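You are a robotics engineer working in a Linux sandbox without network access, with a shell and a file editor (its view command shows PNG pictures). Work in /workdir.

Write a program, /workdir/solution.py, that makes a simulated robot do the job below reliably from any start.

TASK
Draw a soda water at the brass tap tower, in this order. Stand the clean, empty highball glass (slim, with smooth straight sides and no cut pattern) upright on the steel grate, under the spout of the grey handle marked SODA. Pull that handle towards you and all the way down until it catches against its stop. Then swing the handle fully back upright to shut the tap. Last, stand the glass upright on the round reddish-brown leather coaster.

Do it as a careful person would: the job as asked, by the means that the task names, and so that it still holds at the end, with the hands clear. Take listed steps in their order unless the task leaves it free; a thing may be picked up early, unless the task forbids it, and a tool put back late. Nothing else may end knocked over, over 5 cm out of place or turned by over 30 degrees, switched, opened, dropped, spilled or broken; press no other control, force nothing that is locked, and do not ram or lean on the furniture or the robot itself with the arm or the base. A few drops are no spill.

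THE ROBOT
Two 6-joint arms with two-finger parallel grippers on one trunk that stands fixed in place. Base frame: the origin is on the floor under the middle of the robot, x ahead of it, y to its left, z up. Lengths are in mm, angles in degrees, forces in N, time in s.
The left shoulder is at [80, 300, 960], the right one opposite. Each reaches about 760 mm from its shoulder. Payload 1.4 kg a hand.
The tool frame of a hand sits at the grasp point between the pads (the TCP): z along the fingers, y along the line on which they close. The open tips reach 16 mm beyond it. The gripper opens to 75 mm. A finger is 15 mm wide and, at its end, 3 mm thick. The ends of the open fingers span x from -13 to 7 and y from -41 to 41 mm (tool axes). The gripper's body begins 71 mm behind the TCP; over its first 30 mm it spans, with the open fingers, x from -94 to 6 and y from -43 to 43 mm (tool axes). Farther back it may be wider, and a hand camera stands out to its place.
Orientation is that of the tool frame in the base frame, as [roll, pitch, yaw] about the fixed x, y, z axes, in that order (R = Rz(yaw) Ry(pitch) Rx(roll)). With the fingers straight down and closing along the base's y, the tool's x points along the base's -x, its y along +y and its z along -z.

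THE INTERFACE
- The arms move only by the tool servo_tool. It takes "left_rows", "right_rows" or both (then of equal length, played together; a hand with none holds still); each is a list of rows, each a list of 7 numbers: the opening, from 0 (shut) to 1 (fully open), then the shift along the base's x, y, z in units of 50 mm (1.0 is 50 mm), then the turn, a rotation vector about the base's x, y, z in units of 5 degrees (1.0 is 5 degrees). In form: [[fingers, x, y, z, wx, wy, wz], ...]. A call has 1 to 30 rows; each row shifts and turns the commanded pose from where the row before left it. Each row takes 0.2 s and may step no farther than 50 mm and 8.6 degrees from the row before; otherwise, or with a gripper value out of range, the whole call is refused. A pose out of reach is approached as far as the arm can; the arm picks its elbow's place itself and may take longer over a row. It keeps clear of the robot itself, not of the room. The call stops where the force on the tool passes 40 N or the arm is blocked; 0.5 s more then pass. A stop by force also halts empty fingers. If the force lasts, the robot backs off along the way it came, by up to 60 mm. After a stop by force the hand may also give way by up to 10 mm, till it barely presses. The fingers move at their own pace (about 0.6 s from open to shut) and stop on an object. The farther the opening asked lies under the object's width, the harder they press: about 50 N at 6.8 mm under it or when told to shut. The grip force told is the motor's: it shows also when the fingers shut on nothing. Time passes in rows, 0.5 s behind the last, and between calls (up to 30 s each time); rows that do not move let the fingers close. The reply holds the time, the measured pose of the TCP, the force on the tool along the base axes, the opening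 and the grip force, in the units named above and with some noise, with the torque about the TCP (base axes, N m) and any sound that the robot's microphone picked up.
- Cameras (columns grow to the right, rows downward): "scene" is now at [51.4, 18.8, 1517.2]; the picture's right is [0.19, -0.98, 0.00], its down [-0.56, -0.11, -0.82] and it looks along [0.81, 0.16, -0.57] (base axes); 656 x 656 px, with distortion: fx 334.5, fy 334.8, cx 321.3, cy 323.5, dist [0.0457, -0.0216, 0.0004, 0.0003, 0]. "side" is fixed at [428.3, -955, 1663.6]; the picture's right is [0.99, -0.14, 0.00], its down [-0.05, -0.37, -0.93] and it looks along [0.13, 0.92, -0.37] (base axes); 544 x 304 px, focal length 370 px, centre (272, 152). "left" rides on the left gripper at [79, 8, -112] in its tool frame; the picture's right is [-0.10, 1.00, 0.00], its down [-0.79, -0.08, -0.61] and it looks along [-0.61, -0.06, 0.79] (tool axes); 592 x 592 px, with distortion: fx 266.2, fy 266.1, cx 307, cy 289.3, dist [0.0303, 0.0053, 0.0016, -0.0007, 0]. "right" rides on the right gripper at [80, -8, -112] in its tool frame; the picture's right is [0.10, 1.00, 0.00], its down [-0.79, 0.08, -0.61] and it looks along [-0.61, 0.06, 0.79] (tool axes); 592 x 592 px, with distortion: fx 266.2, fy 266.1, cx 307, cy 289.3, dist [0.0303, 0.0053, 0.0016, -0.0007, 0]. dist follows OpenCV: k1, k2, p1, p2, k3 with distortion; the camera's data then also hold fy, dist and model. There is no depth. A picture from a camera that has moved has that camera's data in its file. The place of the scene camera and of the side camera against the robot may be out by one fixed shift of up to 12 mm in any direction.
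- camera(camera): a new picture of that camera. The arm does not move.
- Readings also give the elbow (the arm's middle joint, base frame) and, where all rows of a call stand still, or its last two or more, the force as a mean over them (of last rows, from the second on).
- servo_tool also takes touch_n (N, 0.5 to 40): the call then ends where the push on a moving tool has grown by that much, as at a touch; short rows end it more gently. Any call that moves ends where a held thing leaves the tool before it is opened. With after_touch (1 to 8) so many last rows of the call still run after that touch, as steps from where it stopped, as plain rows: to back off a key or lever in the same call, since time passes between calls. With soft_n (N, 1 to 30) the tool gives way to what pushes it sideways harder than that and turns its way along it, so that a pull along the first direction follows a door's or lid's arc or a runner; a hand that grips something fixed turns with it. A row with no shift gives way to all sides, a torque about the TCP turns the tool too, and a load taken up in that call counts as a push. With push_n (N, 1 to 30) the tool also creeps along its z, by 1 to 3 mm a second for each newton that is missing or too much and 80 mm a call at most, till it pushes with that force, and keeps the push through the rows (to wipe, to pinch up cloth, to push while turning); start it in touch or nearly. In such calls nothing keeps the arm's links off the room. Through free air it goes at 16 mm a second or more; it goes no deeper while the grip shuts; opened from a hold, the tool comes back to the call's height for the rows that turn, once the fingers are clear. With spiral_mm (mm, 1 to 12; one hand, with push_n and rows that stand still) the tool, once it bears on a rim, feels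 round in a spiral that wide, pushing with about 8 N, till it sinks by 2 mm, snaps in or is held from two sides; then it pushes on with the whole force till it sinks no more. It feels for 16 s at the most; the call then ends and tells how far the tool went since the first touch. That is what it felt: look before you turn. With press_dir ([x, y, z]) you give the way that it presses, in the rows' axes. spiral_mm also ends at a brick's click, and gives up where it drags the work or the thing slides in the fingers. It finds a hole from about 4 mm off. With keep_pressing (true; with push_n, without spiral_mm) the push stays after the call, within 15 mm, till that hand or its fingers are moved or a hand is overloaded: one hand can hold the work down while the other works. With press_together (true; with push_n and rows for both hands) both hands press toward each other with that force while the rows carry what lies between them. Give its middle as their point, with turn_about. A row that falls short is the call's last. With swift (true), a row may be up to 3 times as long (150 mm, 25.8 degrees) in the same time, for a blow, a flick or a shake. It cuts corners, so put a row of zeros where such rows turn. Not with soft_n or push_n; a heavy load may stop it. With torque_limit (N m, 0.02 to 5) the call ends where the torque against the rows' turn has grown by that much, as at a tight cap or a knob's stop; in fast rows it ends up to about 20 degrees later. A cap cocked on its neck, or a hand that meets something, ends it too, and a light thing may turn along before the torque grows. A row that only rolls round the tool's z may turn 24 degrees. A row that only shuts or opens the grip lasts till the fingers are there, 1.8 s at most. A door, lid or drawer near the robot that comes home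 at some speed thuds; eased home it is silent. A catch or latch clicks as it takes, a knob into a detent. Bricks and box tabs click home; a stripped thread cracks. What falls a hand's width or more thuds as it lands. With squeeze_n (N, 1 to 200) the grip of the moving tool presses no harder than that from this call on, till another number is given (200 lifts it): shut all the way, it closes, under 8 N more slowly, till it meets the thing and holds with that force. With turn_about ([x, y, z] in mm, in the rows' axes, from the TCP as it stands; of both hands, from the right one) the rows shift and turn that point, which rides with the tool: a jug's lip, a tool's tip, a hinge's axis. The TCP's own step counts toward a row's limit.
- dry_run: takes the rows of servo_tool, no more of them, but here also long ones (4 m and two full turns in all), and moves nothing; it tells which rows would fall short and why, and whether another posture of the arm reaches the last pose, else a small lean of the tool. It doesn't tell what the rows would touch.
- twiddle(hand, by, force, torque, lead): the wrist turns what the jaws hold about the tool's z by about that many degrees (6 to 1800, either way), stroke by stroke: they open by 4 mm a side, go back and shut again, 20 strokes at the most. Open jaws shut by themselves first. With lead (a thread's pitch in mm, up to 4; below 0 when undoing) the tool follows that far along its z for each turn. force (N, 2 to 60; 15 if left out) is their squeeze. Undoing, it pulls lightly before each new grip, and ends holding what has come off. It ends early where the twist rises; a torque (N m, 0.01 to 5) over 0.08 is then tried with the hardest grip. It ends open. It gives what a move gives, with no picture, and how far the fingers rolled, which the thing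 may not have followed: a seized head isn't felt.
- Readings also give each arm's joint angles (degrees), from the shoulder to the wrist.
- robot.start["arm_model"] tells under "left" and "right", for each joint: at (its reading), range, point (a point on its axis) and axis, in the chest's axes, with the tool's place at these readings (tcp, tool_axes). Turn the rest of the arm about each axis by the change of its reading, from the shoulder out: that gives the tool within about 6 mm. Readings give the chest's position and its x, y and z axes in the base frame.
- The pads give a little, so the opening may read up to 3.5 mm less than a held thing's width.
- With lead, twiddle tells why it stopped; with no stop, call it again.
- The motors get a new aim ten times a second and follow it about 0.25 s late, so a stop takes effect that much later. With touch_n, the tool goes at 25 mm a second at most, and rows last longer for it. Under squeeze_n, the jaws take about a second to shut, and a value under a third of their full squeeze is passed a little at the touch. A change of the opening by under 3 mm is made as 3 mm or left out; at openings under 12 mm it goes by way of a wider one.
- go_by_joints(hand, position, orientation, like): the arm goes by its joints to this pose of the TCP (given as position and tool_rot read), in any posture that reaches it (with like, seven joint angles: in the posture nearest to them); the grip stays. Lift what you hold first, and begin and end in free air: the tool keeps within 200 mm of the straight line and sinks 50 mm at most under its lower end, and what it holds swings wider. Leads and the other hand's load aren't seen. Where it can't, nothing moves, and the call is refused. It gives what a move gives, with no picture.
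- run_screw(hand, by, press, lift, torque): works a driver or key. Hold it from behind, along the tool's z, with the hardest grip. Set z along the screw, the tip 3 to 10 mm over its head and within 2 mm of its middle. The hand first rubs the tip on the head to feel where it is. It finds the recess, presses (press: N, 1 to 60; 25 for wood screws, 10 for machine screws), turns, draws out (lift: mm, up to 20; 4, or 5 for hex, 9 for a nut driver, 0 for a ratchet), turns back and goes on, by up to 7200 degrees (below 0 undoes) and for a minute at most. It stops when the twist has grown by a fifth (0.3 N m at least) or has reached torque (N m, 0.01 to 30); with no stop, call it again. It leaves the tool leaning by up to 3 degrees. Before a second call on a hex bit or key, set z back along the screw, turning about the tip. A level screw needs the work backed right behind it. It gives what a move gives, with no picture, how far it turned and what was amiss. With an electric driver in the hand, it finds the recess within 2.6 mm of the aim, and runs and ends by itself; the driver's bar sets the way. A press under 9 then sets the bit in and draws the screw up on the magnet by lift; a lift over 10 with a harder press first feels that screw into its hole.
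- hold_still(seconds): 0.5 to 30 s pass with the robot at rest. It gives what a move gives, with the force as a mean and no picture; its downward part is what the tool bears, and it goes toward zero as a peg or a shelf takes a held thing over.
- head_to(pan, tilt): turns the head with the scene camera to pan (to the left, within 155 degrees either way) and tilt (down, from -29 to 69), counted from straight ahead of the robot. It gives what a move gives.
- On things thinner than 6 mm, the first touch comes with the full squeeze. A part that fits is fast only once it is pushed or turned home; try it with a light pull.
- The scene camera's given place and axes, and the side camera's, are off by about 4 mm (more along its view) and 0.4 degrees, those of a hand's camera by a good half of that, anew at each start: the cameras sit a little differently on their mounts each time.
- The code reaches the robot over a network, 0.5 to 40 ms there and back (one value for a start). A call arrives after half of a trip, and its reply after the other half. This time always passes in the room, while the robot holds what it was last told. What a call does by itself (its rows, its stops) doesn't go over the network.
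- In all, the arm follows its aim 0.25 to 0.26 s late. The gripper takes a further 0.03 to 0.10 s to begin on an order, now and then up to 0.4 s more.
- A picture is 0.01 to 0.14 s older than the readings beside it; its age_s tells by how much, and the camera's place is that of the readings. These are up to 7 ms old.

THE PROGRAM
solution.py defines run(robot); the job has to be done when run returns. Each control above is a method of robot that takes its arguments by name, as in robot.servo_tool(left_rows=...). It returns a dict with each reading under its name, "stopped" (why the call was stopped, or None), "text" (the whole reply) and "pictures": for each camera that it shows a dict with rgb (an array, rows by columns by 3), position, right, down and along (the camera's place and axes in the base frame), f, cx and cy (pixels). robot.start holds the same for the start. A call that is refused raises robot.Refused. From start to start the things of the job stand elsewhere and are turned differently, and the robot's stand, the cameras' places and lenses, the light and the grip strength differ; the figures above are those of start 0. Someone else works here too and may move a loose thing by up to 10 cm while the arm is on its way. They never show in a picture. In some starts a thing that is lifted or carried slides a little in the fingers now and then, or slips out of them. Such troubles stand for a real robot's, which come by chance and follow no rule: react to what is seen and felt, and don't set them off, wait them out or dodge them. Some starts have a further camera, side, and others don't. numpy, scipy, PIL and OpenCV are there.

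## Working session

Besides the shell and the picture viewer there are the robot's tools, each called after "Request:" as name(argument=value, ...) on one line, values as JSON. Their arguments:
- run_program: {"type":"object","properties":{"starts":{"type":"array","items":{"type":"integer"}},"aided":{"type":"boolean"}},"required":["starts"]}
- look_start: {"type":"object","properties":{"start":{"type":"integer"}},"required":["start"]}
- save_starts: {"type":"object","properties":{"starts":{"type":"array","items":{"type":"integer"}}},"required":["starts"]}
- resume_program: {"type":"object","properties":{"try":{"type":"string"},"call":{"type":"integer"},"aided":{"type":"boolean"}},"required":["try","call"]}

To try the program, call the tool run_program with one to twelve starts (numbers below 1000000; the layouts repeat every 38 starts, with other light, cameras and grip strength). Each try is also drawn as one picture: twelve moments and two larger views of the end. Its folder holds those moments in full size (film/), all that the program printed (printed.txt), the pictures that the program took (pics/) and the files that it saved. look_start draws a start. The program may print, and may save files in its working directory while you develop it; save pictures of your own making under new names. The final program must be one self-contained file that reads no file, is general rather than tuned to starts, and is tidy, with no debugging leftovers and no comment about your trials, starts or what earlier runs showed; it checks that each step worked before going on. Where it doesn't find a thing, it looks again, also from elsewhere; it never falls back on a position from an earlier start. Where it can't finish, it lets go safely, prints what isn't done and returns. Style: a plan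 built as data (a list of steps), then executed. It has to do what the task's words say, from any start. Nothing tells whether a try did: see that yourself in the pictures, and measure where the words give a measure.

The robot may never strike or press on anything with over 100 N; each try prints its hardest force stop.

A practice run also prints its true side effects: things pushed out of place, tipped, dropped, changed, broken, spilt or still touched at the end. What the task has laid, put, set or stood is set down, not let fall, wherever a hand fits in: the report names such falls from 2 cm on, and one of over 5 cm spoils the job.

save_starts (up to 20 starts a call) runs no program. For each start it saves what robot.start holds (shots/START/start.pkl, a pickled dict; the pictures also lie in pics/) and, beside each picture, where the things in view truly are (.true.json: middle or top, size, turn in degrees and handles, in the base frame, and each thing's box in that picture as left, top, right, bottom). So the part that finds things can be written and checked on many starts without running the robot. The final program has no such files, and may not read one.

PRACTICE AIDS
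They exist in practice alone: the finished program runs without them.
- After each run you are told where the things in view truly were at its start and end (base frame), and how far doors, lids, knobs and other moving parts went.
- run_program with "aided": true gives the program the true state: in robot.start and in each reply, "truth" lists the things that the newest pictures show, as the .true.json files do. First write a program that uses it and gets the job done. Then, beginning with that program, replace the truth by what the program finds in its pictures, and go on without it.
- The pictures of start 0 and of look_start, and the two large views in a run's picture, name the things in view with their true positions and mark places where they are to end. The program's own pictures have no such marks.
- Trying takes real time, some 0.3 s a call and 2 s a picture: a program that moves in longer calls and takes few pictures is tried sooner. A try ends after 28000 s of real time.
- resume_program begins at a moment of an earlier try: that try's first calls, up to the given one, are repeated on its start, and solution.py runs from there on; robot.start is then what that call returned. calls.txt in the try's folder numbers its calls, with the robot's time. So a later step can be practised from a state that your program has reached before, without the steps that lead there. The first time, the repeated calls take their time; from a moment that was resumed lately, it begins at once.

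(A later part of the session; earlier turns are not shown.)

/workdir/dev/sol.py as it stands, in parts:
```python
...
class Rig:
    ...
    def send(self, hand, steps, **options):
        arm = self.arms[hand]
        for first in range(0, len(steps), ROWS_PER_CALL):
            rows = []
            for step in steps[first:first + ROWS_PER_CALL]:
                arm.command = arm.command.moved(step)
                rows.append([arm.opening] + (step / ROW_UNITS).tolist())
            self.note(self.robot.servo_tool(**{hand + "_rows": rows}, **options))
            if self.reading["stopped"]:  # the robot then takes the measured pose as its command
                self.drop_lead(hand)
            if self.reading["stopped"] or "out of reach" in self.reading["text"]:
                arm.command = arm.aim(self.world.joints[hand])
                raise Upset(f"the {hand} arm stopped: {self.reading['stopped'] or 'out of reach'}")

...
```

Request:
run_program(starts=[2000,2001,2002,2003,2004,2005,2006,2007,2008,2009,2010,2011], aided=false)

```text
start 2000: the program ran to its end; ended at 219 s after 155 calls; force stops 0; side effects: none; picture: runs/025_start2000/film.png
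truly, at the start (base frame, mm): highball glass middle [456.0, 40.0, 1023.0], turned 13.0 degrees; soda tap stand top [560.0, 170.0, 962.0], turned -90.0 degrees; soda tap middle [630.0, 170.0, 1324.0], turned to 0.0 degrees (shut 0.0, open 40.0); coaster middle [666.0, -182.0, 952.0], turned -166.0 degrees; glass washer power switch middle [395.0, -500.0, 854.0], turned to 36.0 degrees (shut 0.0, open 36.0); napkin bundle middle [568.0, -587.0, 1040.0], turned 70.0 degrees; soda bottle middle [220.0, 620.0, 900.0], turned 90.0 degrees; water glass middle [600.0, -599.0, 1003.0], turned 90.0 degrees; rinser star middle [510.0, 630.0, 975.0], slid to -0.0 (shut 0.0, open 8.0); whisky bottle middle [540.0, -754.0, 1077.0], turned 78.0 degrees; tonic tap middle [630.0, 300.0, 1324.0], turned to 0.0 degrees (shut 0.0, open 40.0); glass washer wash key middle [404.0, -830.0, 855.0], slid to -0.0 (shut 0.0, open 3.0)
truly, at the end (base frame, mm): highball glass middle [673.0, -177.0, 1026.0], turned 3.0 degrees; soda tap stand top [560.0, 170.0, 962.0], turned -90.0 degrees; soda tap middle [630.0, 170.0, 1324.0], turned to 0.0 degrees (shut 0.0, open 40.0); coaster middle [666.0, -182.0, 952.0], turned -166.0 degrees; tonic tap middle [630.0, 300.0, 1324.0], turned to 0.0 degrees (shut 0.0, open 40.0); glass washer power switch middle [395.0, -500.0, 854.0], turned to 36.0 degrees (shut 0.0, open 36.0); pale ale tap middle [630.0, 430.0, 1324.0], turned to 0.0 degrees (shut 0.0, open 40.0); napkin bundle middle [568.0, -587.0, 1040.0], turned 70.0 degrees; used shot glass middle [684.0, -344.0, 980.0], turned 127.0 degrees; rinser star middle [510.0, 630.0, 975.0], slid to -0.0 (shut 0.0, open 8.0); soda bottle middle [220.0, 620.0, 900.0], turned 90.0 degrees; used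 rocks glass middle [696.0, -411.0, 994.0], turned 114.0 degrees
truly, parts that move: soda tap turns from 0 (shut) to 40 (open) degrees: 0 at the start, 0 to 40 on the way, 0 at the end; glass washer power switch turns from 0 (shut) to 36 (open) degrees: 36 at the start, 36 to 36 on the way, 36 at the end; rinser star slides from 0 (shut) to 8 (open) mm: -0 at the start, -0 to -0 on the way, -0 at the end; tonic tap turns from 0 (shut) to 40 (open) degrees: 0 at the start, 0 to 0 on the way, 0 at the end; glass washer wash key slides from 0 (shut) to 3 (open) mm: -0 at the start, -0 to -0 on the way, -0 at the end; pale ale tap turns from 0 (shut) to 40 (open) degrees: 0 at the start, 0 to 0 on the way, 0 at the end
The soda water stands on the coaster.

start 2001: the program ran to its end; ended at 206 s after 155 calls; force stops 0; side effects: none; picture: runs/025_start2001/film.png
truly, at the start (base frame, mm): highball glass middle [532.0, 193.0, 1023.0], turned 73.0 degrees; soda tap stand top [510.0, 320.0, 962.0], turned -90.0 degrees; soda tap middle [580.0, 320.0, 1324.0], turned to 0.0 degrees (shut 0.0, open 40.0); coaster middle [597.0, -14.0, 952.0], turned 115.0 degrees; glass washer power switch middle [345.0, -350.0, 854.0], turned to 36.0 degrees (shut 0.0, open 36.0); napkin bundle middle [518.0, -437.0, 1040.0], turned 70.0 degrees; whisky bottle middle [490.0, -604.0, 1077.0], turned 78.0 degrees; glass washer wash key middle [354.0, -680.0, 855.0], slid to -0.0 (shut 0.0, open 3.0); water glass middle [550.0, -449.0, 1003.0], turned 90.0 degrees; tab marker middle [395.0, -748.0, 970.0], turned 90.0 degrees; bottle cap middle [490.0, -604.0, 1197.0], turned 78.0 degrees; whisky bottle middle [497.0, -705.0, 1076.0], turned 80.0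 degrees; glass washer drain key middle [354.0, -760.0, 855.0], slid to -0.0 (shut 0.0, open 3.0); bottle cap middle [497.0, -705.0, 1184.0], turned 80.0 degrees; used rocks glass middle [607.0, -591.0, 994.0], turned 100.0 degrees; tonic tap middle [580.0, 450.0, 1324.0], turned to 0.0 degrees (shut 0.0, open 40.0)
truly, at the end (base frame, mm): highball glass middle [594.0, -13.0, 1026.0], turned 45.0 degrees; soda tap stand top [510.0, 320.0, 962.0], turned -90.0 degrees; soda tap middle [580.0, 320.0, 1324.0], turned to -0.0 degrees (shut 0.0, open 40.0); coaster middle [597.0, -14.0, 952.0], turned 115.0 degrees; napkin bundle middle [518.0, -437.0, 1040.0], turned 70.0 degrees; glass washer power switch middle [345.0, -350.0, 854.0], turned to 36.0 degrees (shut 0.0, open 36.0); water glass middle [550.0, -449.0, 1003.0], turned 90.0 degrees; tonic tap middle [580.0, 450.0, 1324.0], turned to 0.0 degrees (shut 0.0, open 40.0); bottle cap middle [490.0, -604.0, 1197.0], turned 78.0 degrees; whisky bottle middle [490.0, -604.0, 1077.0], turned 78.0 degrees; used rocks glass middle [646.0, -261.0, 994.0], turned 114.0 degrees; used shot glass middle [634.0, -194.0, 980.0], turned 127.0 degrees; used straw middle [682.0, -459.0, 1075.0], turned 90.0 degrees; pale ale tap middle [580.0, 580.0, 1324.0], turned to 0.0 degrees (shut 0.0, open 40.0); bottle cap middle [497.0, -705.0, 1184.0], turned 80.0 degrees
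truly, parts that move: soda tap turns from 0 (shut) to 40 (open) degrees: 0 at the start, 0 to 40 on the way, -0 at the end; glass washer power switch turns from 0 (shut) to 36 (open) degrees: 36 at the start, 36 to 36 on the way, 36 at the end; glass washer wash key slides from 0 (shut) to 3 (open) mm: -0 at the start, -0 to -0 on the way, -0 at the end; glass washer drain key slides from 0 (shut) to 3 (open) mm: -0 at the start, -0 to -0 on the way, -0 at the end; tonic tap turns from 0 (shut) to 40 (open) degrees: 0 at the start, 0 to 0 on the way, 0 at the end; pale ale tap turns from 0 (shut) to 40 (open) degrees: 0 at the start, 0 to 0 on the way, 0 at the end
The soda water stands on the coaster.

start 2002: the program ran to its end; ended at 282 s after 197 calls; force stops 1, the hardest at 40 N; side effects: none; picture: runs/025_start2002/film.png
truly, at the start (base frame, mm): highball glass middle [470.0, -101.0, 1023.0], turned 171.0 degrees; soda tap stand top [560.0, 120.0, 962.0], turned -90.0 degrees; soda tap middle [630.0, 120.0, 1324.0], turned to 0.0 degrees (shut 0.0, open 40.0); coaster middle [715.0, -10.0, 952.0], turned 3.0 degrees; glass washer power switch middle [395.0, -550.0, 854.0], turned to 36.0 degrees (shut 0.0, open 36.0); soda bottle middle [220.0, 570.0, 900.0], turned 90.0 degrees; rinser star middle [510.0, 580.0, 975.0], slid to -0.0 (shut 0.0, open 8.0); napkin bundle middle [568.0, -637.0, 1040.0], turned 70.0 degrees; water glass middle [600.0, -649.0, 1003.0], turned 90.0 degrees; tonic tap middle [630.0, 250.0, 1324.0], turned to 0.0 degrees (shut 0.0, open 40.0); pale ale tap middle [630.0, 380.0, 1324.0], turned to 0.0 degrees (shut 0.0, open 40.0)
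truly, at the end (base frame, mm): highball glass middle [711.0, -8.0, 1026.0], turned -156.0 degrees; soda tap stand top [560.0, 120.0, 962.0], turned -90.0 degrees; soda tap middle [630.0, 120.0, 1324.0], turned to 0.0 degrees (shut 0.0, open 40.0); coaster middle [715.0, -10.0, 952.0], turned 3.0 degrees; tonic tap middle [630.0, 250.0, 1324.0], turned to 0.0 degrees (shut 0.0, open 40.0); pale ale tap middle [630.0, 380.0, 1324.0], turned to 0.0 degrees (shut 0.0, open 40.0); rinser star middle [510.0, 580.0, 975.0], slid to -0.0 (shut 0.0, open 8.0); soda bottle middle [220.0, 570.0, 900.0], turned 90.0 degrees; glass washer power switch middle [395.0, -550.0, 854.0], turned to 36.0 degrees (shut 0.0, open 36.0); napkin bundle middle [568.0, -637.0, 1040.0], turned 70.0 degrees
truly, parts that move: soda tap turns from 0 (shut) to 40 (open) degrees: 0 at the start, 0 to 40 on the way, 0 at the end; glass washer power switch turns from 0 (shut) to 36 (open) degrees: 36 at the start, 36 to 36 on the way, 36 at the end; rinser star slides from 0 (shut) to 8 (open) mm: -0 at the start, -0 to -0 on the way, -0 at the end; tonic tap turns from 0 (shut) to 40 (open) degrees: 0 at the start, 0 to 0 on the way, 0 at the end; pale ale tap turns from 0 (shut) to 40 (open) degrees: 0 at the start, 0 to 0 on the way, 0 at the end
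Trying again: the glass has slid in the fingers.
Trying again: the right arm stopped: stopped in row 4 (right hand): the force on the tool passed its limit at 40 N (the readings are from after the stop); the commanded pose is now the measured one.
The soda water stands on the coaster.

start 2003: the program ran to its end; ended at 233 s after 166 calls; force stops 0; side effects: none; picture: runs/025_start2003/film.png
truly, at the start (base frame, mm): highball glass middle [564.0, -103.0, 1023.0], turned 113.0 degrees; soda tap stand top [510.0, 120.0, 962.0], turned -90.0 degrees; soda tap middle [580.0, 120.0, 1324.0], turned to 0.0 degrees (shut 0.0, open 40.0); coaster middle [551.0, -237.0, 952.0], turned -100.0 degrees; glass washer power switch middle [345.0, -550.0, 854.0], turned to 36.0 degrees (shut 0.0, open 36.0); rinser star middle [460.0, 580.0, 975.0], slid to -0.0 (shut 0.0, open 8.0); napkin bundle middle [518.0, -637.0, 1040.0], turned 70.0 degrees; soda bottle middle [170.0, 570.0, 900.0], turned 90.0 degrees; water glass middle [550.0, -649.0, 1003.0], turned 90.0 degrees; tonic tap middle [580.0, 250.0, 1324.0], turned to 0.0 degrees (shut 0.0, open 40.0); pale ale tap middle [580.0, 380.0, 1324.0], turned to 0.0 degrees (shut 0.0, open 40.0); used shot glass middle [634.0, -394.0, 980.0], turned 127.0 degrees; used rocks glass middle [646.0, -461.0, 994.0], turned 114.0 degrees; whisky bottle middle [490.0, -804.0, 1077.0], turned 78.0 degrees
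truly, at the end (base frame, mm): highball glass middle [550.0, -238.0, 1026.0], turned 97.0 degrees; soda tap stand top [510.0, 120.0, 962.0], turned -90.0 degrees; soda tap middle [580.0, 120.0, 1324.0], turned to -0.0 degrees (shut 0.0, open 40.0); coaster middle [551.0, -237.0, 952.0], turned -100.0 degrees; tonic tap middle [580.0, 250.0, 1324.0], turned to 0.0 degrees (shut 0.0, open 40.0); pale ale tap middle [580.0, 380.0, 1324.0], turned to 0.0 degrees (shut 0.0, open 40.0); used shot glass middle [634.0, -394.0, 980.0], turned 127.0 degrees; glass washer power switch middle [345.0, -550.0, 854.0], turned to 36.0 degrees (shut 0.0, open 36.0); napkin bundle middle [518.0, -637.0, 1040.0], turned 70.0 degrees; used rocks glass middle [646.0, -461.0, 994.0], turned 114.0 degrees; soda bottle middle [170.0, 570.0, 900.0], turned 90.0 degrees
truly, parts that move: soda tap turns from 0 (shut) to 40 (open) degrees: 0 at the start, 0 to 40 on the way, -0 at the end; glass washer power switch turns from 0 (shut) to 36 (open) degrees: 36 at the start, 36 to 36 on the way, 36 at the end; rinser star slides from 0 (shut) to 8 (open) mm: -0 at the start, -0 to -0 on the way, -0 at the end; tonic tap turns from 0 (shut) to 40 (open) degrees: 0 at the start, 0 to 0 on the way, 0 at the end; pale ale tap turns from 0 (shut) to 40 (open) degrees: 0 at the start, 0 to 0 on the way, 0 at the end
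The soda water stands on the coaster.

start 2004: the program ran to its end; ended at 272 s after 187 calls; force stops 1, the hardest at 46 N; side effects: none; picture: runs/025_start2004/film.png
truly, at the start (base frame, mm): highball glass middle [463.0, -62.0, 1023.0], turned -159.0 degrees; soda tap stand top [560.0, 170.0, 962.0], turned -90.0 degrees; soda tap middle [630.0, 170.0, 1324.0], turned to 0.0 degrees (shut 0.0, open 40.0); coaster middle [729.0, 37.0, 952.0], turned 27.0 degrees; glass washer power switch middle [395.0, -500.0, 854.0], turned to 36.0 degrees (shut 0.0, open 36.0); napkin bundle middle [568.0, -587.0, 1040.0], turned 70.0 degrees; soda bottle middle [220.0, 620.0, 900.0], turned 90.0 degrees; water glass middle [600.0, -599.0, 1003.0], turned 90.0 degrees; rinser star middle [510.0, 630.0, 975.0], slid to -0.0 (shut 0.0, open 8.0); whisky bottle middle [540.0, -754.0, 1077.0], turned 78.0 degrees; glass washer wash key middle [404.0, -830.0, 855.0], slid to -0.0 (shut 0.0, open 3.0); tonic tap middle [630.0, 300.0, 1324.0], turned to 0.0 degrees (shut 0.0, open 40.0)
truly, at the end (base frame, mm): highball glass middle [750.0, 34.0, 1026.0], turned -129.0 degrees; soda tap stand top [560.0, 170.0, 962.0], turned -90.0 degrees; soda tap middle [630.0, 170.0, 1324.0], turned to 0.3 degrees (shut 0.0, open 40.0); coaster middle [729.0, 37.0, 952.0], turned 27.0 degrees; tonic tap middle [630.0, 300.0, 1324.0], turned to 0.0 degrees (shut 0.0, open 40.0); pale ale tap middle [630.0, 430.0, 1324.0], turned to 0.0 degrees (shut 0.0, open 40.0); glass washer power switch middle [395.0, -500.0, 854.0], turned to 36.0 degrees (shut 0.0, open 36.0); napkin bundle middle [568.0, -587.0, 1040.0], turned 70.0 degrees; used shot glass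 middle [684.0, -344.0, 980.0], turned 127.0 degrees
truly, parts that move: soda tap turns from 0 (shut) to 40 (open) degrees: 0 at the start, 0 to 40 on the way, 0.3 at the end; glass washer power switch turns from 0 (shut) to 36 (open) degrees: 36 at the start, 36 to 36 on the way, 36 at the end; rinser star slides from 0 (shut) to 8 (open) mm: -0 at the start, -0 to -0 on the way, -0 at the end; glass washer wash key slides from 0 (shut) to 3 (open) mm: -0 at the start, -0 to -0 on the way, -0 at the end; tonic tap turns from 0 (shut) to 40 (open) degrees: 0 at the start, 0 to 0 on the way, 0 at the end; pale ale tap turns from 0 (shut) to 40 (open) degrees: 0 at the start, 0 to 0 on the way, 0 at the end
Trying again: the glass has slipped.
Trying again: the left arm stopped: stopped in row 1 (left hand): the held thing left the tool; the commanded pose is now the measured one.
Stopped: no way to carry the glass to the coaster. Not done: stand the glass on the coaster.

start 2005: the program ran to its end; ended at 220 s after 160 calls; force stops 0; side effects: none; picture: runs/025_start2005/film.png
truly, at the start (base frame, mm): highball glass middle [633.0, 30.0, 1023.0], turned -110.0 degrees; soda tap stand top [560.0, 170.0, 962.0], turned -90.0 degrees; soda tap middle [630.0, 170.0, 1324.0], turned to 0.0 degrees (shut 0.0, open 40.0); coaster middle [650.0, -165.0, 952.0], turned 147.0 degrees; glass washer power switch middle [395.0, -500.0, 854.0], turned to 36.0 degrees (shut 0.0, open 36.0); napkin bundle middle [568.0, -587.0, 1040.0], turned 70.0 degrees; soda bottle middle [220.0, 620.0, 900.0], turned 90.0 degrees; water glass middle [600.0, -599.0, 1003.0], turned 90.0 degrees; rinser star middle [510.0, 630.0, 975.0], slid to -0.0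 (shut 0.0, open 8.0); whisky bottle middle [540.0, -754.0, 1077.0], turned 78.0 degrees; tonic tap middle [630.0, 300.0, 1324.0], turned to 0.0 degrees (shut 0.0, open 40.0); glass washer wash key middle [404.0, -830.0, 855.0], slid to -0.0 (shut 0.0, open 3.0)
truly, at the end (base frame, mm): highball glass middle [648.0, -162.0, 1026.0], turned -129.0 degrees; soda tap stand top [560.0, 170.0, 962.0], turned -90.0 degrees; soda tap middle [630.0, 170.0, 1324.0], turned to 0.0 degrees (shut 0.0, open 40.0); coaster middle [650.0, -165.0, 952.0], turned 147.0 degrees; tonic tap middle [630.0, 300.0, 1324.0], turned to 0.0 degrees (shut 0.0, open 40.0); pale ale tap middle [630.0, 430.0, 1324.0], turned to 0.0 degrees (shut 0.0, open 40.0); glass washer power switch middle [395.0, -500.0, 854.0], turned to 36.0 degrees (shut 0.0, open 36.0); napkin bundle middle [568.0, -587.0, 1040.0], turned 70.0 degrees; rinser star middle [510.0, 630.0, 975.0], slid to -0.0 (shut 0.0, open 8.0); used shot glass middle [684.0, -344.0, 980.0], turned 127.0 degrees; soda bottle middle [220.0, 620.0, 900.0], turned 90.0 degrees
truly, parts that move: soda tap turns from 0 (shut) to 40 (open) degrees: 0 at the start, 0 to 40 on the way, 0 at the end; glass washer power switch turns from 0 (shut) to 36 (open) degrees: 36 at the start, 36 to 36 on the way, 36 at the end; rinser star slides from 0 (shut) to 8 (open) mm: -0 at the start, -0 to -0 on the way, -0 at the end; tonic tap turns from 0 (shut) to 40 (open) degrees: 0 at the start, 0 to 0 on the way, 0 at the end; glass washer wash key slides from 0 (shut) to 3 (open) mm: -0 at the start, -0 to -0 on the way, -0 at the end; pale ale tap turns from 0 (shut) to 40 (open) degrees: 0 at the start, 0 to 0 on the way, 0 at the end
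The soda water stands on the coaster.

start 2006: the program ran to its end; ended at 217 s after 158 calls; force stops 0; side effects: none; picture: runs/025_start2006/film.png
truly, at the start (base frame, mm): highball glass middle [611.0, -43.0, 1023.0], turned -178.0 degrees; soda tap stand top [510.0, 120.0, 962.0], turned -90.0 degrees; soda tap middle [580.0, 120.0, 1324.0], turned to 0.0 degrees (shut 0.0, open 40.0); coaster middle [638.0, -183.0, 952.0], turned 84.0 degrees; glass washer power switch middle [345.0, -550.0, 854.0], turned to 36.0 degrees (shut 0.0, open 36.0); rinser star middle [460.0, 580.0, 975.0], slid to -0.0 (shut 0.0, open 8.0); napkin bundle middle [518.0, -637.0, 1040.0], turned 70.0 degrees; soda bottle middle [170.0, 570.0, 900.0], turned 90.0 degrees; water glass middle [550.0, -649.0, 1003.0], turned 90.0 degrees; tonic tap middle [580.0, 250.0, 1324.0], turned to 0.0 degrees (shut 0.0, open 40.0); used shot glass middle [634.0, -394.0, 980.0], turned 127.0 degrees; pale ale tap middle [580.0, 380.0, 1324.0], turned to 0.0 degrees (shut 0.0, open 40.0); used rocks glass middle [646.0, -461.0, 994.0], turned 114.0 degrees; whisky bottle middle [490.0, -804.0, 1077.0], turned 78.0 degrees
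truly, at the end (base frame, mm): highball glass middle [640.0, -181.0, 1026.0], turned 164.0 degrees; soda tap stand top [510.0, 120.0, 962.0], turned -90.0 degrees; soda tap middle [580.0, 120.0, 1324.0], turned to -0.0 degrees (shut 0.0, open 40.0); coaster middle [638.0, -183.0, 952.0], turned 84.0 degrees; tonic tap middle [580.0, 250.0, 1324.0], turned to 0.0 degrees (shut 0.0, open 40.0); pale ale tap middle [580.0, 380.0, 1324.0], turned to 0.0 degrees (shut 0.0, open 40.0); rinser star middle [460.0, 580.0, 975.0], slid to -0.0 (shut 0.0, open 8.0); used shot glass middle [634.0, -394.0, 980.0], turned 127.0 degrees; glass washer power switch middle [345.0, -550.0, 854.0], turned to 36.0 degrees (shut 0.0, open 36.0); napkin bundle middle [518.0, -637.0, 1040.0], turned 70.0 degrees; soda bottle middle [170.0, 570.0, 900.0], turned 90.0 degrees; used rocks glass middle [646.0, -461.0, 994.0], turned 114.0 degrees
truly, parts that move: soda tap turns from 0 (shut) to 40 (open) degrees: 0 at the start, 0 to 40 on the way, -0 at the end; glass washer power switch turns from 0 (shut) to 36 (open) degrees: 36 at the start, 36 to 36 on the way, 36 at the end; rinser star slides from 0 (shut) to 8 (open) mm: -0 at the start, -0 to -0 on the way, -0 at the end; tonic tap turns from 0 (shut) to 40 (open) degrees: 0 at the start, 0 to 0 on the way, 0 at the end; pale ale tap turns from 0 (shut) to 40 (open) degrees: 0 at the start, 0 to 0 on the way, 0 at the end
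The soda water stands on the coaster.

start 2007: the program ran to its end; ended at 225 s after 161 calls; force stops 0; side effects: none; picture: runs/025_start2007/film.png
truly, at the start (base frame, mm): highball glass middle [672.0, -79.0, 1023.0], turned 79.0 degrees; soda tap stand top [560.0, 120.0, 962.0], turned -90.0 degrees; soda tap middle [630.0, 120.0, 1324.0], turned to 0.0 degrees (shut 0.0, open 40.0); coaster middle [541.0, -178.0, 952.0], turned -31.0 degrees; glass washer power switch middle [395.0, -550.0, 854.0], turned to 36.0 degrees (shut 0.0, open 36.0); soda bottle middle [220.0, 570.0, 900.0], turned 90.0 degrees; rinser star middle [510.0, 580.0, 975.0], slid to -0.0 (shut 0.0, open 8.0); napkin bundle middle [568.0, -637.0, 1040.0], turned 70.0 degrees; water glass middle [600.0, -649.0, 1003.0], turned 90.0 degrees; tonic tap middle [630.0, 250.0, 1324.0], turned to 0.0 degrees (shut 0.0, open 40.0); pale ale tap middle [630.0, 380.0, 1324.0], turned to 0.0 degrees (shut 0.0, open 40.0)
truly, at the end (base frame, mm): highball glass middle [545.0, -175.0, 1026.0], turned 72.0 degrees; soda tap stand top [560.0, 120.0, 962.0], turned -90.0 degrees; soda tap middle [630.0, 120.0, 1324.0], turned to -0.0 degrees (shut 0.0, open 40.0); coaster middle [541.0, -178.0, 952.0], turned -31.0 degrees; tonic tap middle [630.0, 250.0, 1324.0], turned to 0.0 degrees (shut 0.0, open 40.0); pale ale tap middle [630.0, 380.0, 1324.0], turned to 0.0 degrees (shut 0.0, open 40.0); rinser star middle [510.0, 580.0, 975.0], slid to -0.0 (shut 0.0, open 8.0); soda bottle middle [220.0, 570.0, 900.0], turned 90.0 degrees; glass washer power switch middle [395.0, -550.0, 854.0], turned to 36.0 degrees (shut 0.0, open 36.0); used shot glass middle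 [684.0, -394.0, 980.0], turned 127.0 degrees
truly, parts that move: soda tap turns from 0 (shut) to 40 (open) degrees: 0 at the start, 0 to 40 on the way, -0 at the end; glass washer power switch turns from 0 (shut) to 36 (open) degrees: 36 at the start, 36 to 36 on the way, 36 at the end; rinser star slides from 0 (shut) to 8 (open) mm: -0 at the start, -0 to -0 on the way, -0 at the end; tonic tap turns from 0 (shut) to 40 (open) degrees: 0 at the start, 0 to 0 on the way, 0 at the end; pale ale tap turns from 0 (shut) to 40 (open) degrees: 0 at the start, 0 to 0 on the way, 0 at the end
The soda water stands on the coaster.

start 2008: the program ran to its end; ended at 217 s after 152 calls; force stops 0; side effects: none; picture: runs/025_start2008/film.png
truly, at the start (base frame, mm): highball glass middle [463.0, -123.0, 1023.0], turned -170.0 degrees; soda tap stand top [510.0, 70.0, 962.0], turned -90.0 degrees; soda tap middle [580.0, 70.0, 1324.0], turned to 0.0 degrees (shut 0.0, open 40.0); coaster middle [698.0, -111.0, 952.0], turned 120.0 degrees; glass washer power switch middle [345.0, -600.0, 854.0], turned to 36.0 degrees (shut 0.0, open 36.0); rinser star middle [460.0, 530.0, 975.0], slid to -0.0 (shut 0.0, open 8.0); soda bottle middle [170.0, 520.0, 900.0], turned 90.0 degrees; napkin bundle middle [518.0, -687.0, 1040.0], turned 70.0 degrees; water glass middle [550.0, -699.0, 1003.0], turned 90.0 degrees; pale ale tap middle [580.0, 330.0, 1324.0], turned to 0.0 degrees (shut 0.0, open 40.0); used shot glass middle [634.0, -444.0, 980.0], turned 127.0 degrees; tonic tap middle [580.0, 200.0, 1324.0], turned to 0.0 degrees (shut 0.0, open 40.0); used rocks glass middle [646.0, -511.0, 994.0], turned 114.0 degrees
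truly, at the end (base frame, mm): highball glass middle [694.0, -112.0, 1026.0], turned -178.0 degrees; soda tap stand top [510.0, 70.0, 962.0], turned -90.0 degrees; soda tap middle [580.0, 70.0, 1324.0], turned to -0.0 degrees (shut 0.0, open 40.0); coaster middle [698.0, -111.0, 952.0], turned 120.0 degrees; pale ale tap middle [580.0, 330.0, 1324.0], turned to 0.0 degrees (shut 0.0, open 40.0); tonic tap middle [580.0, 200.0, 1324.0], turned to 0.0 degrees (shut 0.0, open 40.0); rinser star middle [460.0, 530.0, 975.0], slid to -0.0 (shut 0.0, open 8.0); soda bottle middle [170.0, 520.0, 900.0], turned 90.0 degrees; used shot glass middle [634.0, -444.0, 980.0], turned 127.0 degrees; used rocks glass middle [646.0, -511.0, 994.0], turned 114.0 degrees
truly, parts that move: soda tap turns from 0 (shut) to 40 (open) degrees: 0 at the start, 0 to 40 on the way, -0 at the end; glass washer power switch turns from 0 (shut) to 36 (open) degrees: 36 at the start, 36 to 36 on the way, 36 at the end; rinser star slides from 0 (shut) to 8 (open) mm: -0 at the start, -0 to -0 on the way, -0 at the end; pale ale tap turns from 0 (shut) to 40 (open) degrees: 0 at the start, 0 to 0 on the way, 0 at the end; tonic tap turns from 0 (shut) to 40 (open) degrees: 0 at the start, 0 to 0 on the way, 0 at the end
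The soda water stands on the coaster.

start 2009: the program ran to its end; ended at 224 s after 159 calls; force stops 0; side effects: none; picture: runs/025_start2009/film.png
truly, at the start (base frame, mm): highball glass middle [485.0, -146.0, 1023.0], turned -27.0 degrees; soda tap stand top [510.0, 120.0, 962.0], turned -90.0 degrees; soda tap middle [580.0, 120.0, 1324.0], turned to 0.0 degrees (shut 0.0, open 40.0); coaster middle [675.0, -150.0, 952.0], turned 26.0 degrees; glass washer power switch middle [345.0, -550.0, 854.0], turned to 36.0 degrees (shut 0.0, open 36.0); rinser star middle [460.0, 580.0, 975.0], slid to -0.0 (shut 0.0, open 8.0); napkin bundle middle [518.0, -637.0, 1040.0], turned 70.0 degrees; soda bottle middle [170.0, 570.0, 900.0], turned 90.0 degrees; water glass middle [550.0, -649.0, 1003.0], turned 90.0 degrees; tonic tap middle [580.0, 250.0, 1324.0], turned to 0.0 degrees (shut 0.0, open 40.0); pale ale tap middle [580.0, 380.0, 1324.0], turned to 0.0 degrees (shut 0.0, open 40.0); used shot glass middle [634.0, -394.0, 980.0], turned 127.0 degrees; used rocks glass middle [646.0, -461.0, 994.0], turned 114.0 degrees; whisky bottle middle [490.0, -804.0, 1077.0], turned 78.0 degrees
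truly, at the end (base frame, mm): highball glass middle [674.0, -150.0, 1026.0], turned -34.0 degrees; soda tap stand top [510.0, 120.0, 962.0], turned -90.0 degrees; soda tap middle [580.0, 120.0, 1324.0], turned to -0.0 degrees (shut 0.0, open 40.0); coaster middle [675.0, -150.0, 952.0], turned 26.0 degrees; tonic tap middle [580.0, 250.0, 1324.0], turned to 0.0 degrees (shut 0.0, open 40.0); pale ale tap middle [580.0, 380.0, 1324.0], turned to 0.0 degrees (shut 0.0, open 40.0); used shot glass middle [634.0, -394.0, 980.0], turned 127.0 degrees; napkin bundle middle [518.0, -637.0, 1040.0], turned 70.0 degrees; soda bottle middle [170.0, 570.0, 900.0], turned 90.0 degrees; used rocks glass middle [646.0, -461.0, 994.0], turned 114.0 degrees
truly, parts that move: soda tap turns from 0 (shut) to 40 (open) degrees: 0 at the start, 0 to 40 on the way, -0 at the end; glass washer power switch turns from 0 (shut) to 36 (open) degrees: 36 at the start, 36 to 36 on the way, 36 at the end; rinser star slides from 0 (shut) to 8 (open) mm: -0 at the start, -0 to -0 on the way, -0 at the end; tonic tap turns from 0 (shut) to 40 (open) degrees: 0 at the start, 0 to 0 on the way, 0 at the end; pale ale tap turns from 0 (shut) to 40 (open) degrees: 0 at the start, 0 to 0 on the way, 0 at the end
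The soda water stands on the coaster.

start 2010: the program ran to its end; ended at 261 s after 189 calls; force stops 0; side effects: none; picture: runs/025_start2010/film.png
truly, at the start (base frame, mm): highball glass middle [713.0, 76.0, 1023.0], turned -106.0 degrees; soda tap stand top [560.0, 170.0, 962.0], turned -90.0 degrees; soda tap middle [630.0, 170.0, 1324.0], turned to 0.0 degrees (shut 0.0, open 40.0); coaster middle [686.0, -55.0, 952.0], turned -113.0 degrees; glass washer power switch middle [395.0, -500.0, 854.0], turned to 36.0 degrees (shut 0.0, open 36.0); napkin bundle middle [568.0, -587.0, 1040.0], turned 70.0 degrees; soda bottle middle [220.0, 620.0, 900.0], turned 90.0 degrees; water glass middle [600.0, -599.0, 1003.0], turned 90.0 degrees; rinser star middle [510.0, 630.0, 975.0], slid to -0.0 (shut 0.0, open 8.0); whisky bottle middle [540.0, -754.0, 1077.0], turned 78.0 degrees; tonic tap middle [630.0, 300.0, 1324.0], turned to 0.0 degrees (shut 0.0, open 40.0); glass washer wash key middle [404.0, -830.0, 855.0], slid to -0.0 (shut 0.0, open 3.0)
truly, at the end (base frame, mm): highball glass middle [685.0, -53.0, 1026.0], turned -155.0 degrees; soda tap stand top [560.0, 170.0, 962.0], turned -90.0 degrees; soda tap middle [630.0, 170.0, 1324.0], turned to -0.0 degrees (shut 0.0, open 40.0); coaster middle [686.0, -55.0, 952.0], turned -113.0 degrees; tonic tap middle [630.0, 300.0, 1324.0], turned to 0.0 degrees (shut 0.0, open 40.0); pale ale tap middle [630.0, 430.0, 1324.0], turned to 0.0 degrees (shut 0.0, open 40.0); glass washer power switch middle [395.0, -500.0, 854.0], turned to 36.0 degrees (shut 0.0, open 36.0); napkin bundle middle [568.0, -587.0, 1040.0], turned 70.0 degrees; used shot glass middle [684.0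, -344.0, 980.0], turned 127.0 degrees; rinser star middle [510.0, 630.0, 975.0], slid to -0.0 (shut 0.0, open 8.0); soda bottle middle [220.0, 620.0, 900.0], turned 90.0 degrees
truly, parts that move: soda tap turns from 0 (shut) to 40 (open) degrees: 0 at the start, 0 to 40 on the way, -0 at the end; glass washer power switch turns from 0 (shut) to 36 (open) degrees: 36 at the start, 36 to 36 on the way, 36 at the end; rinser star slides from 0 (shut) to 8 (open) mm: -0 at the start, -0 to -0 on the way, -0 at the end; tonic tap turns from 0 (shut) to 40 (open) degrees: 0 at the start, 0 to 0 on the way, 0 at the end; glass washer wash key slides from 0 (shut) to 3 (open) mm: -0 at the start, -0 to -0 on the way, -0 at the end; pale ale tap turns from 0 (shut) to 40 (open) degrees: 0 at the start, 0 to 0 on the way, 0 at the end
The soda water stands on the coaster.

start 2011: the program ran to its end; ended at 209 s after 157 calls; force stops 0; side effects: none; picture: runs/025_start2011/film.png
truly, at the start (base frame, mm): highball glass middle [643.0, 142.0, 1023.0], turned 158.0 degrees; soda tap stand top [560.0, 270.0, 962.0], turned -90.0 degrees; soda tap middle [630.0, 270.0, 1324.0], turned to 0.0 degrees (shut 0.0, open 40.0); coaster middle [540.0, -86.0, 952.0], turned 161.0 degrees; glass washer power switch middle [395.0, -400.0, 854.0], turned to 36.0 degrees (shut 0.0, open 36.0); napkin bundle middle [568.0, -487.0, 1040.0], turned 70.0 degrees; whisky bottle middle [540.0, -654.0, 1077.0], turned 78.0 degrees; glass washer wash key middle [404.0, -730.0, 855.0], slid to -0.0 (shut 0.0, open 3.0); water glass middle [600.0, -499.0, 1003.0], turned 90.0 degrees; tab marker middle [445.0, -798.0, 970.0], turned 90.0 degrees; glass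 washer drain key middle [404.0, -810.0, 855.0], slid to -0.0 (shut 0.0, open 3.0); whisky bottle middle [547.0, -755.0, 1076.0], turned 80.0 degrees; tonic tap middle [630.0, 400.0, 1324.0], turned to 0.0 degrees (shut 0.0, open 40.0)
truly, at the end (base frame, mm): highball glass middle [540.0, -91.0, 1026.0], turned 119.0 degrees; soda tap stand top [560.0, 270.0, 962.0], turned -90.0 degrees; soda tap middle [630.0, 270.0, 1324.0], turned to -0.0 degrees (shut 0.0, open 40.0); coaster middle [540.0, -86.0, 952.0], turned 161.0 degrees; napkin bundle middle [568.0, -487.0, 1040.0], turned 70.0 degrees; glass washer power switch middle [395.0, -400.0, 854.0], turned to 36.0 degrees (shut 0.0, open 36.0); tonic tap middle [630.0, 400.0, 1324.0], turned to 0.0 degrees (shut 0.0, open 40.0); water glass middle [600.0, -499.0, 1003.0], turned 90.0 degrees; pale ale tap middle [630.0, 530.0, 1324.0], turned to 0.0 degrees (shut 0.0, open 40.0); used shot glass middle [684.0, -244.0, 980.0], turned 127.0 degrees; used rocks glass middle [696.0, -311.0, 994.0], turned 114.0 degrees; whisky bottle middle [540.0, -654.0, 1077.0], turned 78.0 degrees
truly, parts that move: soda tap turns from 0 (shut) to 40 (open) degrees: 0 at the start, 0 to 40 on the way, -0 at the end; glass washer power switch turns from 0 (shut) to 36 (open) degrees: 36 at the start, 36 to 36 on the way, 36 at the end; glass washer wash key slides from 0 (shut) to 3 (open) mm: -0 at the start, -0 to -0 on the way, -0 at the end; glass washer drain key slides from 0 (shut) to 3 (open) mm: -0 at the start, -0 to -0 on the way, -0 at the end; tonic tap turns from 0 (shut) to 40 (open) degrees: 0 at the start, 0 to 0 on the way, 0 at the end; pale ale tap turns from 0 (shut) to 40 (open) degrees: 0 at the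 start, 0 to 0 on the way, 0 at the end
The soda water stands on the coaster.
```

```bash
cd /workdir; ls runs/025_start2004 runs/025_start2004/pics | head -20; sed -n '60,187p' runs/025_start2004/calls.txt | sed 's/servo_tool/S/;s/camera/c/;s/ s / /' | tr '\n' ';'; echo; echo; sed -n '85,197p' runs/025_start2002/calls.txt | sed 's/servo_tool/S/;s/camera/c/;s/ s / /' | tr '\n' ';'
```

```text
runs/025_start2004:
calls.txt
film
film.png
pics
printed.txt
solution.py

runs/025_start2004/pics:
000_left.json
000_left.png
000_right.json
000_right.png
000_scene.json
000_scene.png
000_side.json
000_side.png
001_left.json
001_left.png
003_right.json
60 74.1 S;61 77.2 S;62 77.3 c;63 77.7 c;64 78.1 c;65 89.7 S;66 89.7 c;67 92.0 S;68 92.8 S;69 92.8 c;70 94.8 S;71 95.8 S;72 96.7 S;73 97.7 S;74 100.2 S;75 100.2 c;76 100.7 c;77 106.2 S;78 107.1 S;79 107.9 S;80 108.6 S;81 109.4 S;82 110.4 hold_still;83 112.3 S;84 113.5 S;85 114.2 S;86 115.0 S;87 116.1 S;88 117.0 S;89 118.3 S;90 119.8 S;91 121.8 S;92 121.8 c;93 122.4 c;94 122.8 c;95 126.2 S;96 132.2 S;97 132.2 c;98 132.6 c;99 133.1 c;100 149.4 S;101 150.1 S;102 150.1 c;103 152.4 S;104 152.4 c;105 153.6 S;106 154.3 S;107 156.2 S;108 156.3 c;109 157.4 S;110 159.0 S;111 160.3 S;112 160.3 c;113 161.0 c;114 164.8 S;115 164.8 c;116 166.5 S;117 166.5 c;118 168.1 S;119 168.1 c;120 168.9 c;121 172.7 S;122 172.7 c;123 174.1 S;124 174.2 c;125 175.9 S;126 175.9 c;127 176.8 c;128 180.3 S;129 180.3 c;130 181.9 S;131 181.9 c;132 183.6 S;133 183.6 c;134 184.1 c;135 187.8 S;136 187.8 c;137 189.6 S;138 189.6 c;139 191.5 S;140 191.6 c;141 192.1 c;142 195.8 S;143 195.8 c;144 196.5 c;145 199.3 S;146 200.1 S;147 200.1 c;148 200.7 c;149 203.8 S;150 204.6 S;151 205.3 S;152 206.2 S;153 208.7 S;154 211.3 S;155 212.8 S;156 214.8 S;157 214.8 c;158 218.5 S;159 223.9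 S;160 223.9 c;161 224.4 c;162 224.9 c;163 238.1 S;164 238.8 S;165 238.8 c;166 240.3 S;167 241.0 S;168 241.8 S;169 243.7 S;170 243.7 c;171 244.9 S;172 246.9 S;173 246.9 c;174 248.4 S;175 249.5 S;176 250.4 S;177 251.9 S;178 253.4 S;179 254.2 S;180 256.8 S;181 259.3 S;182 261.7 S;183 264.9 S;184 271.4 S;185 271.4 c;186 271.8 c;187 272.1 c;

85 121.2 S;86 121.2 c;87 123.5 S;88 124.2 S;89 126.8 S;90 126.8 c;91 127.2 c;92 131.5 S;93 132.4 S;94 133.2 S;95 133.9 S;96 134.9 hold_still;97 136.8 S;98 137.9 S;99 138.6 S;100 139.3 S;101 140.7 S;102 142.0 S;103 143.9 S;104 143.9 c;105 144.4 c;106 144.7 c;107 148.2 S;108 154.8 S;109 155.5 S;110 155.5 c;111 156.2 c;112 156.7 c;113 170.0 S;114 171.1 S;115 171.8 S;116 171.8 c;117 172.9 S;118 173.6 S;119 175.6 S;120 175.6 c;121 176.6 S;122 177.3 S;123 179.1 S;124 179.1 c;125 180.9 S;126 182.2 S;127 182.2 c;128 182.9 c;129 186.1 S;130 186.1 c;131 187.9 S;132 187.9 c;133 189.8 S;134 189.8 c;135 190.4 c;136 194.4 S;137 194.4 c;138 196.5 S;139 199.0 S;140 200.3 S;141 203.5 S;142 209.2 S;143 209.2 c;144 209.7 c;145 210.1 c;146 222.4 S;147 223.1 S;148 223.1 c;149 224.3 S;150 225.0 S;151 227.0 S;152 227.0 c;153 228.2 S;154 228.9 S;155 230.8 S;156 230.8 c;157 232.1 S;158 233.6 S;159 234.9 S;160 234.9 c;161 235.7 c;162 238.7 S;163 238.7 c;164 240.5 S;165 240.5 c;166 242.3 S;167 242.3 c;168 243.0 c;169 246.4 S;170 246.4 c;171 248.3 S;172 248.3 c;173 250.4 S;174 250.5 c;175 251.1 c;176 254.3 S;177 254.3 c;178 254.7 c;179 257.3 S;180 258.0 S;181 258.8 S;182 258.8 c;183 259.3 c;184 262.4 S;185 263.1 S;186 263.9 S;187 265.0 S;188 267.5 S;189 270.0 S;190 271.3 S;191 273.2 S;192 273.3 c;193 276.8 S;194 281.5 S;195 281.5 c;196 281.9 c;197 282.2 c;
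```

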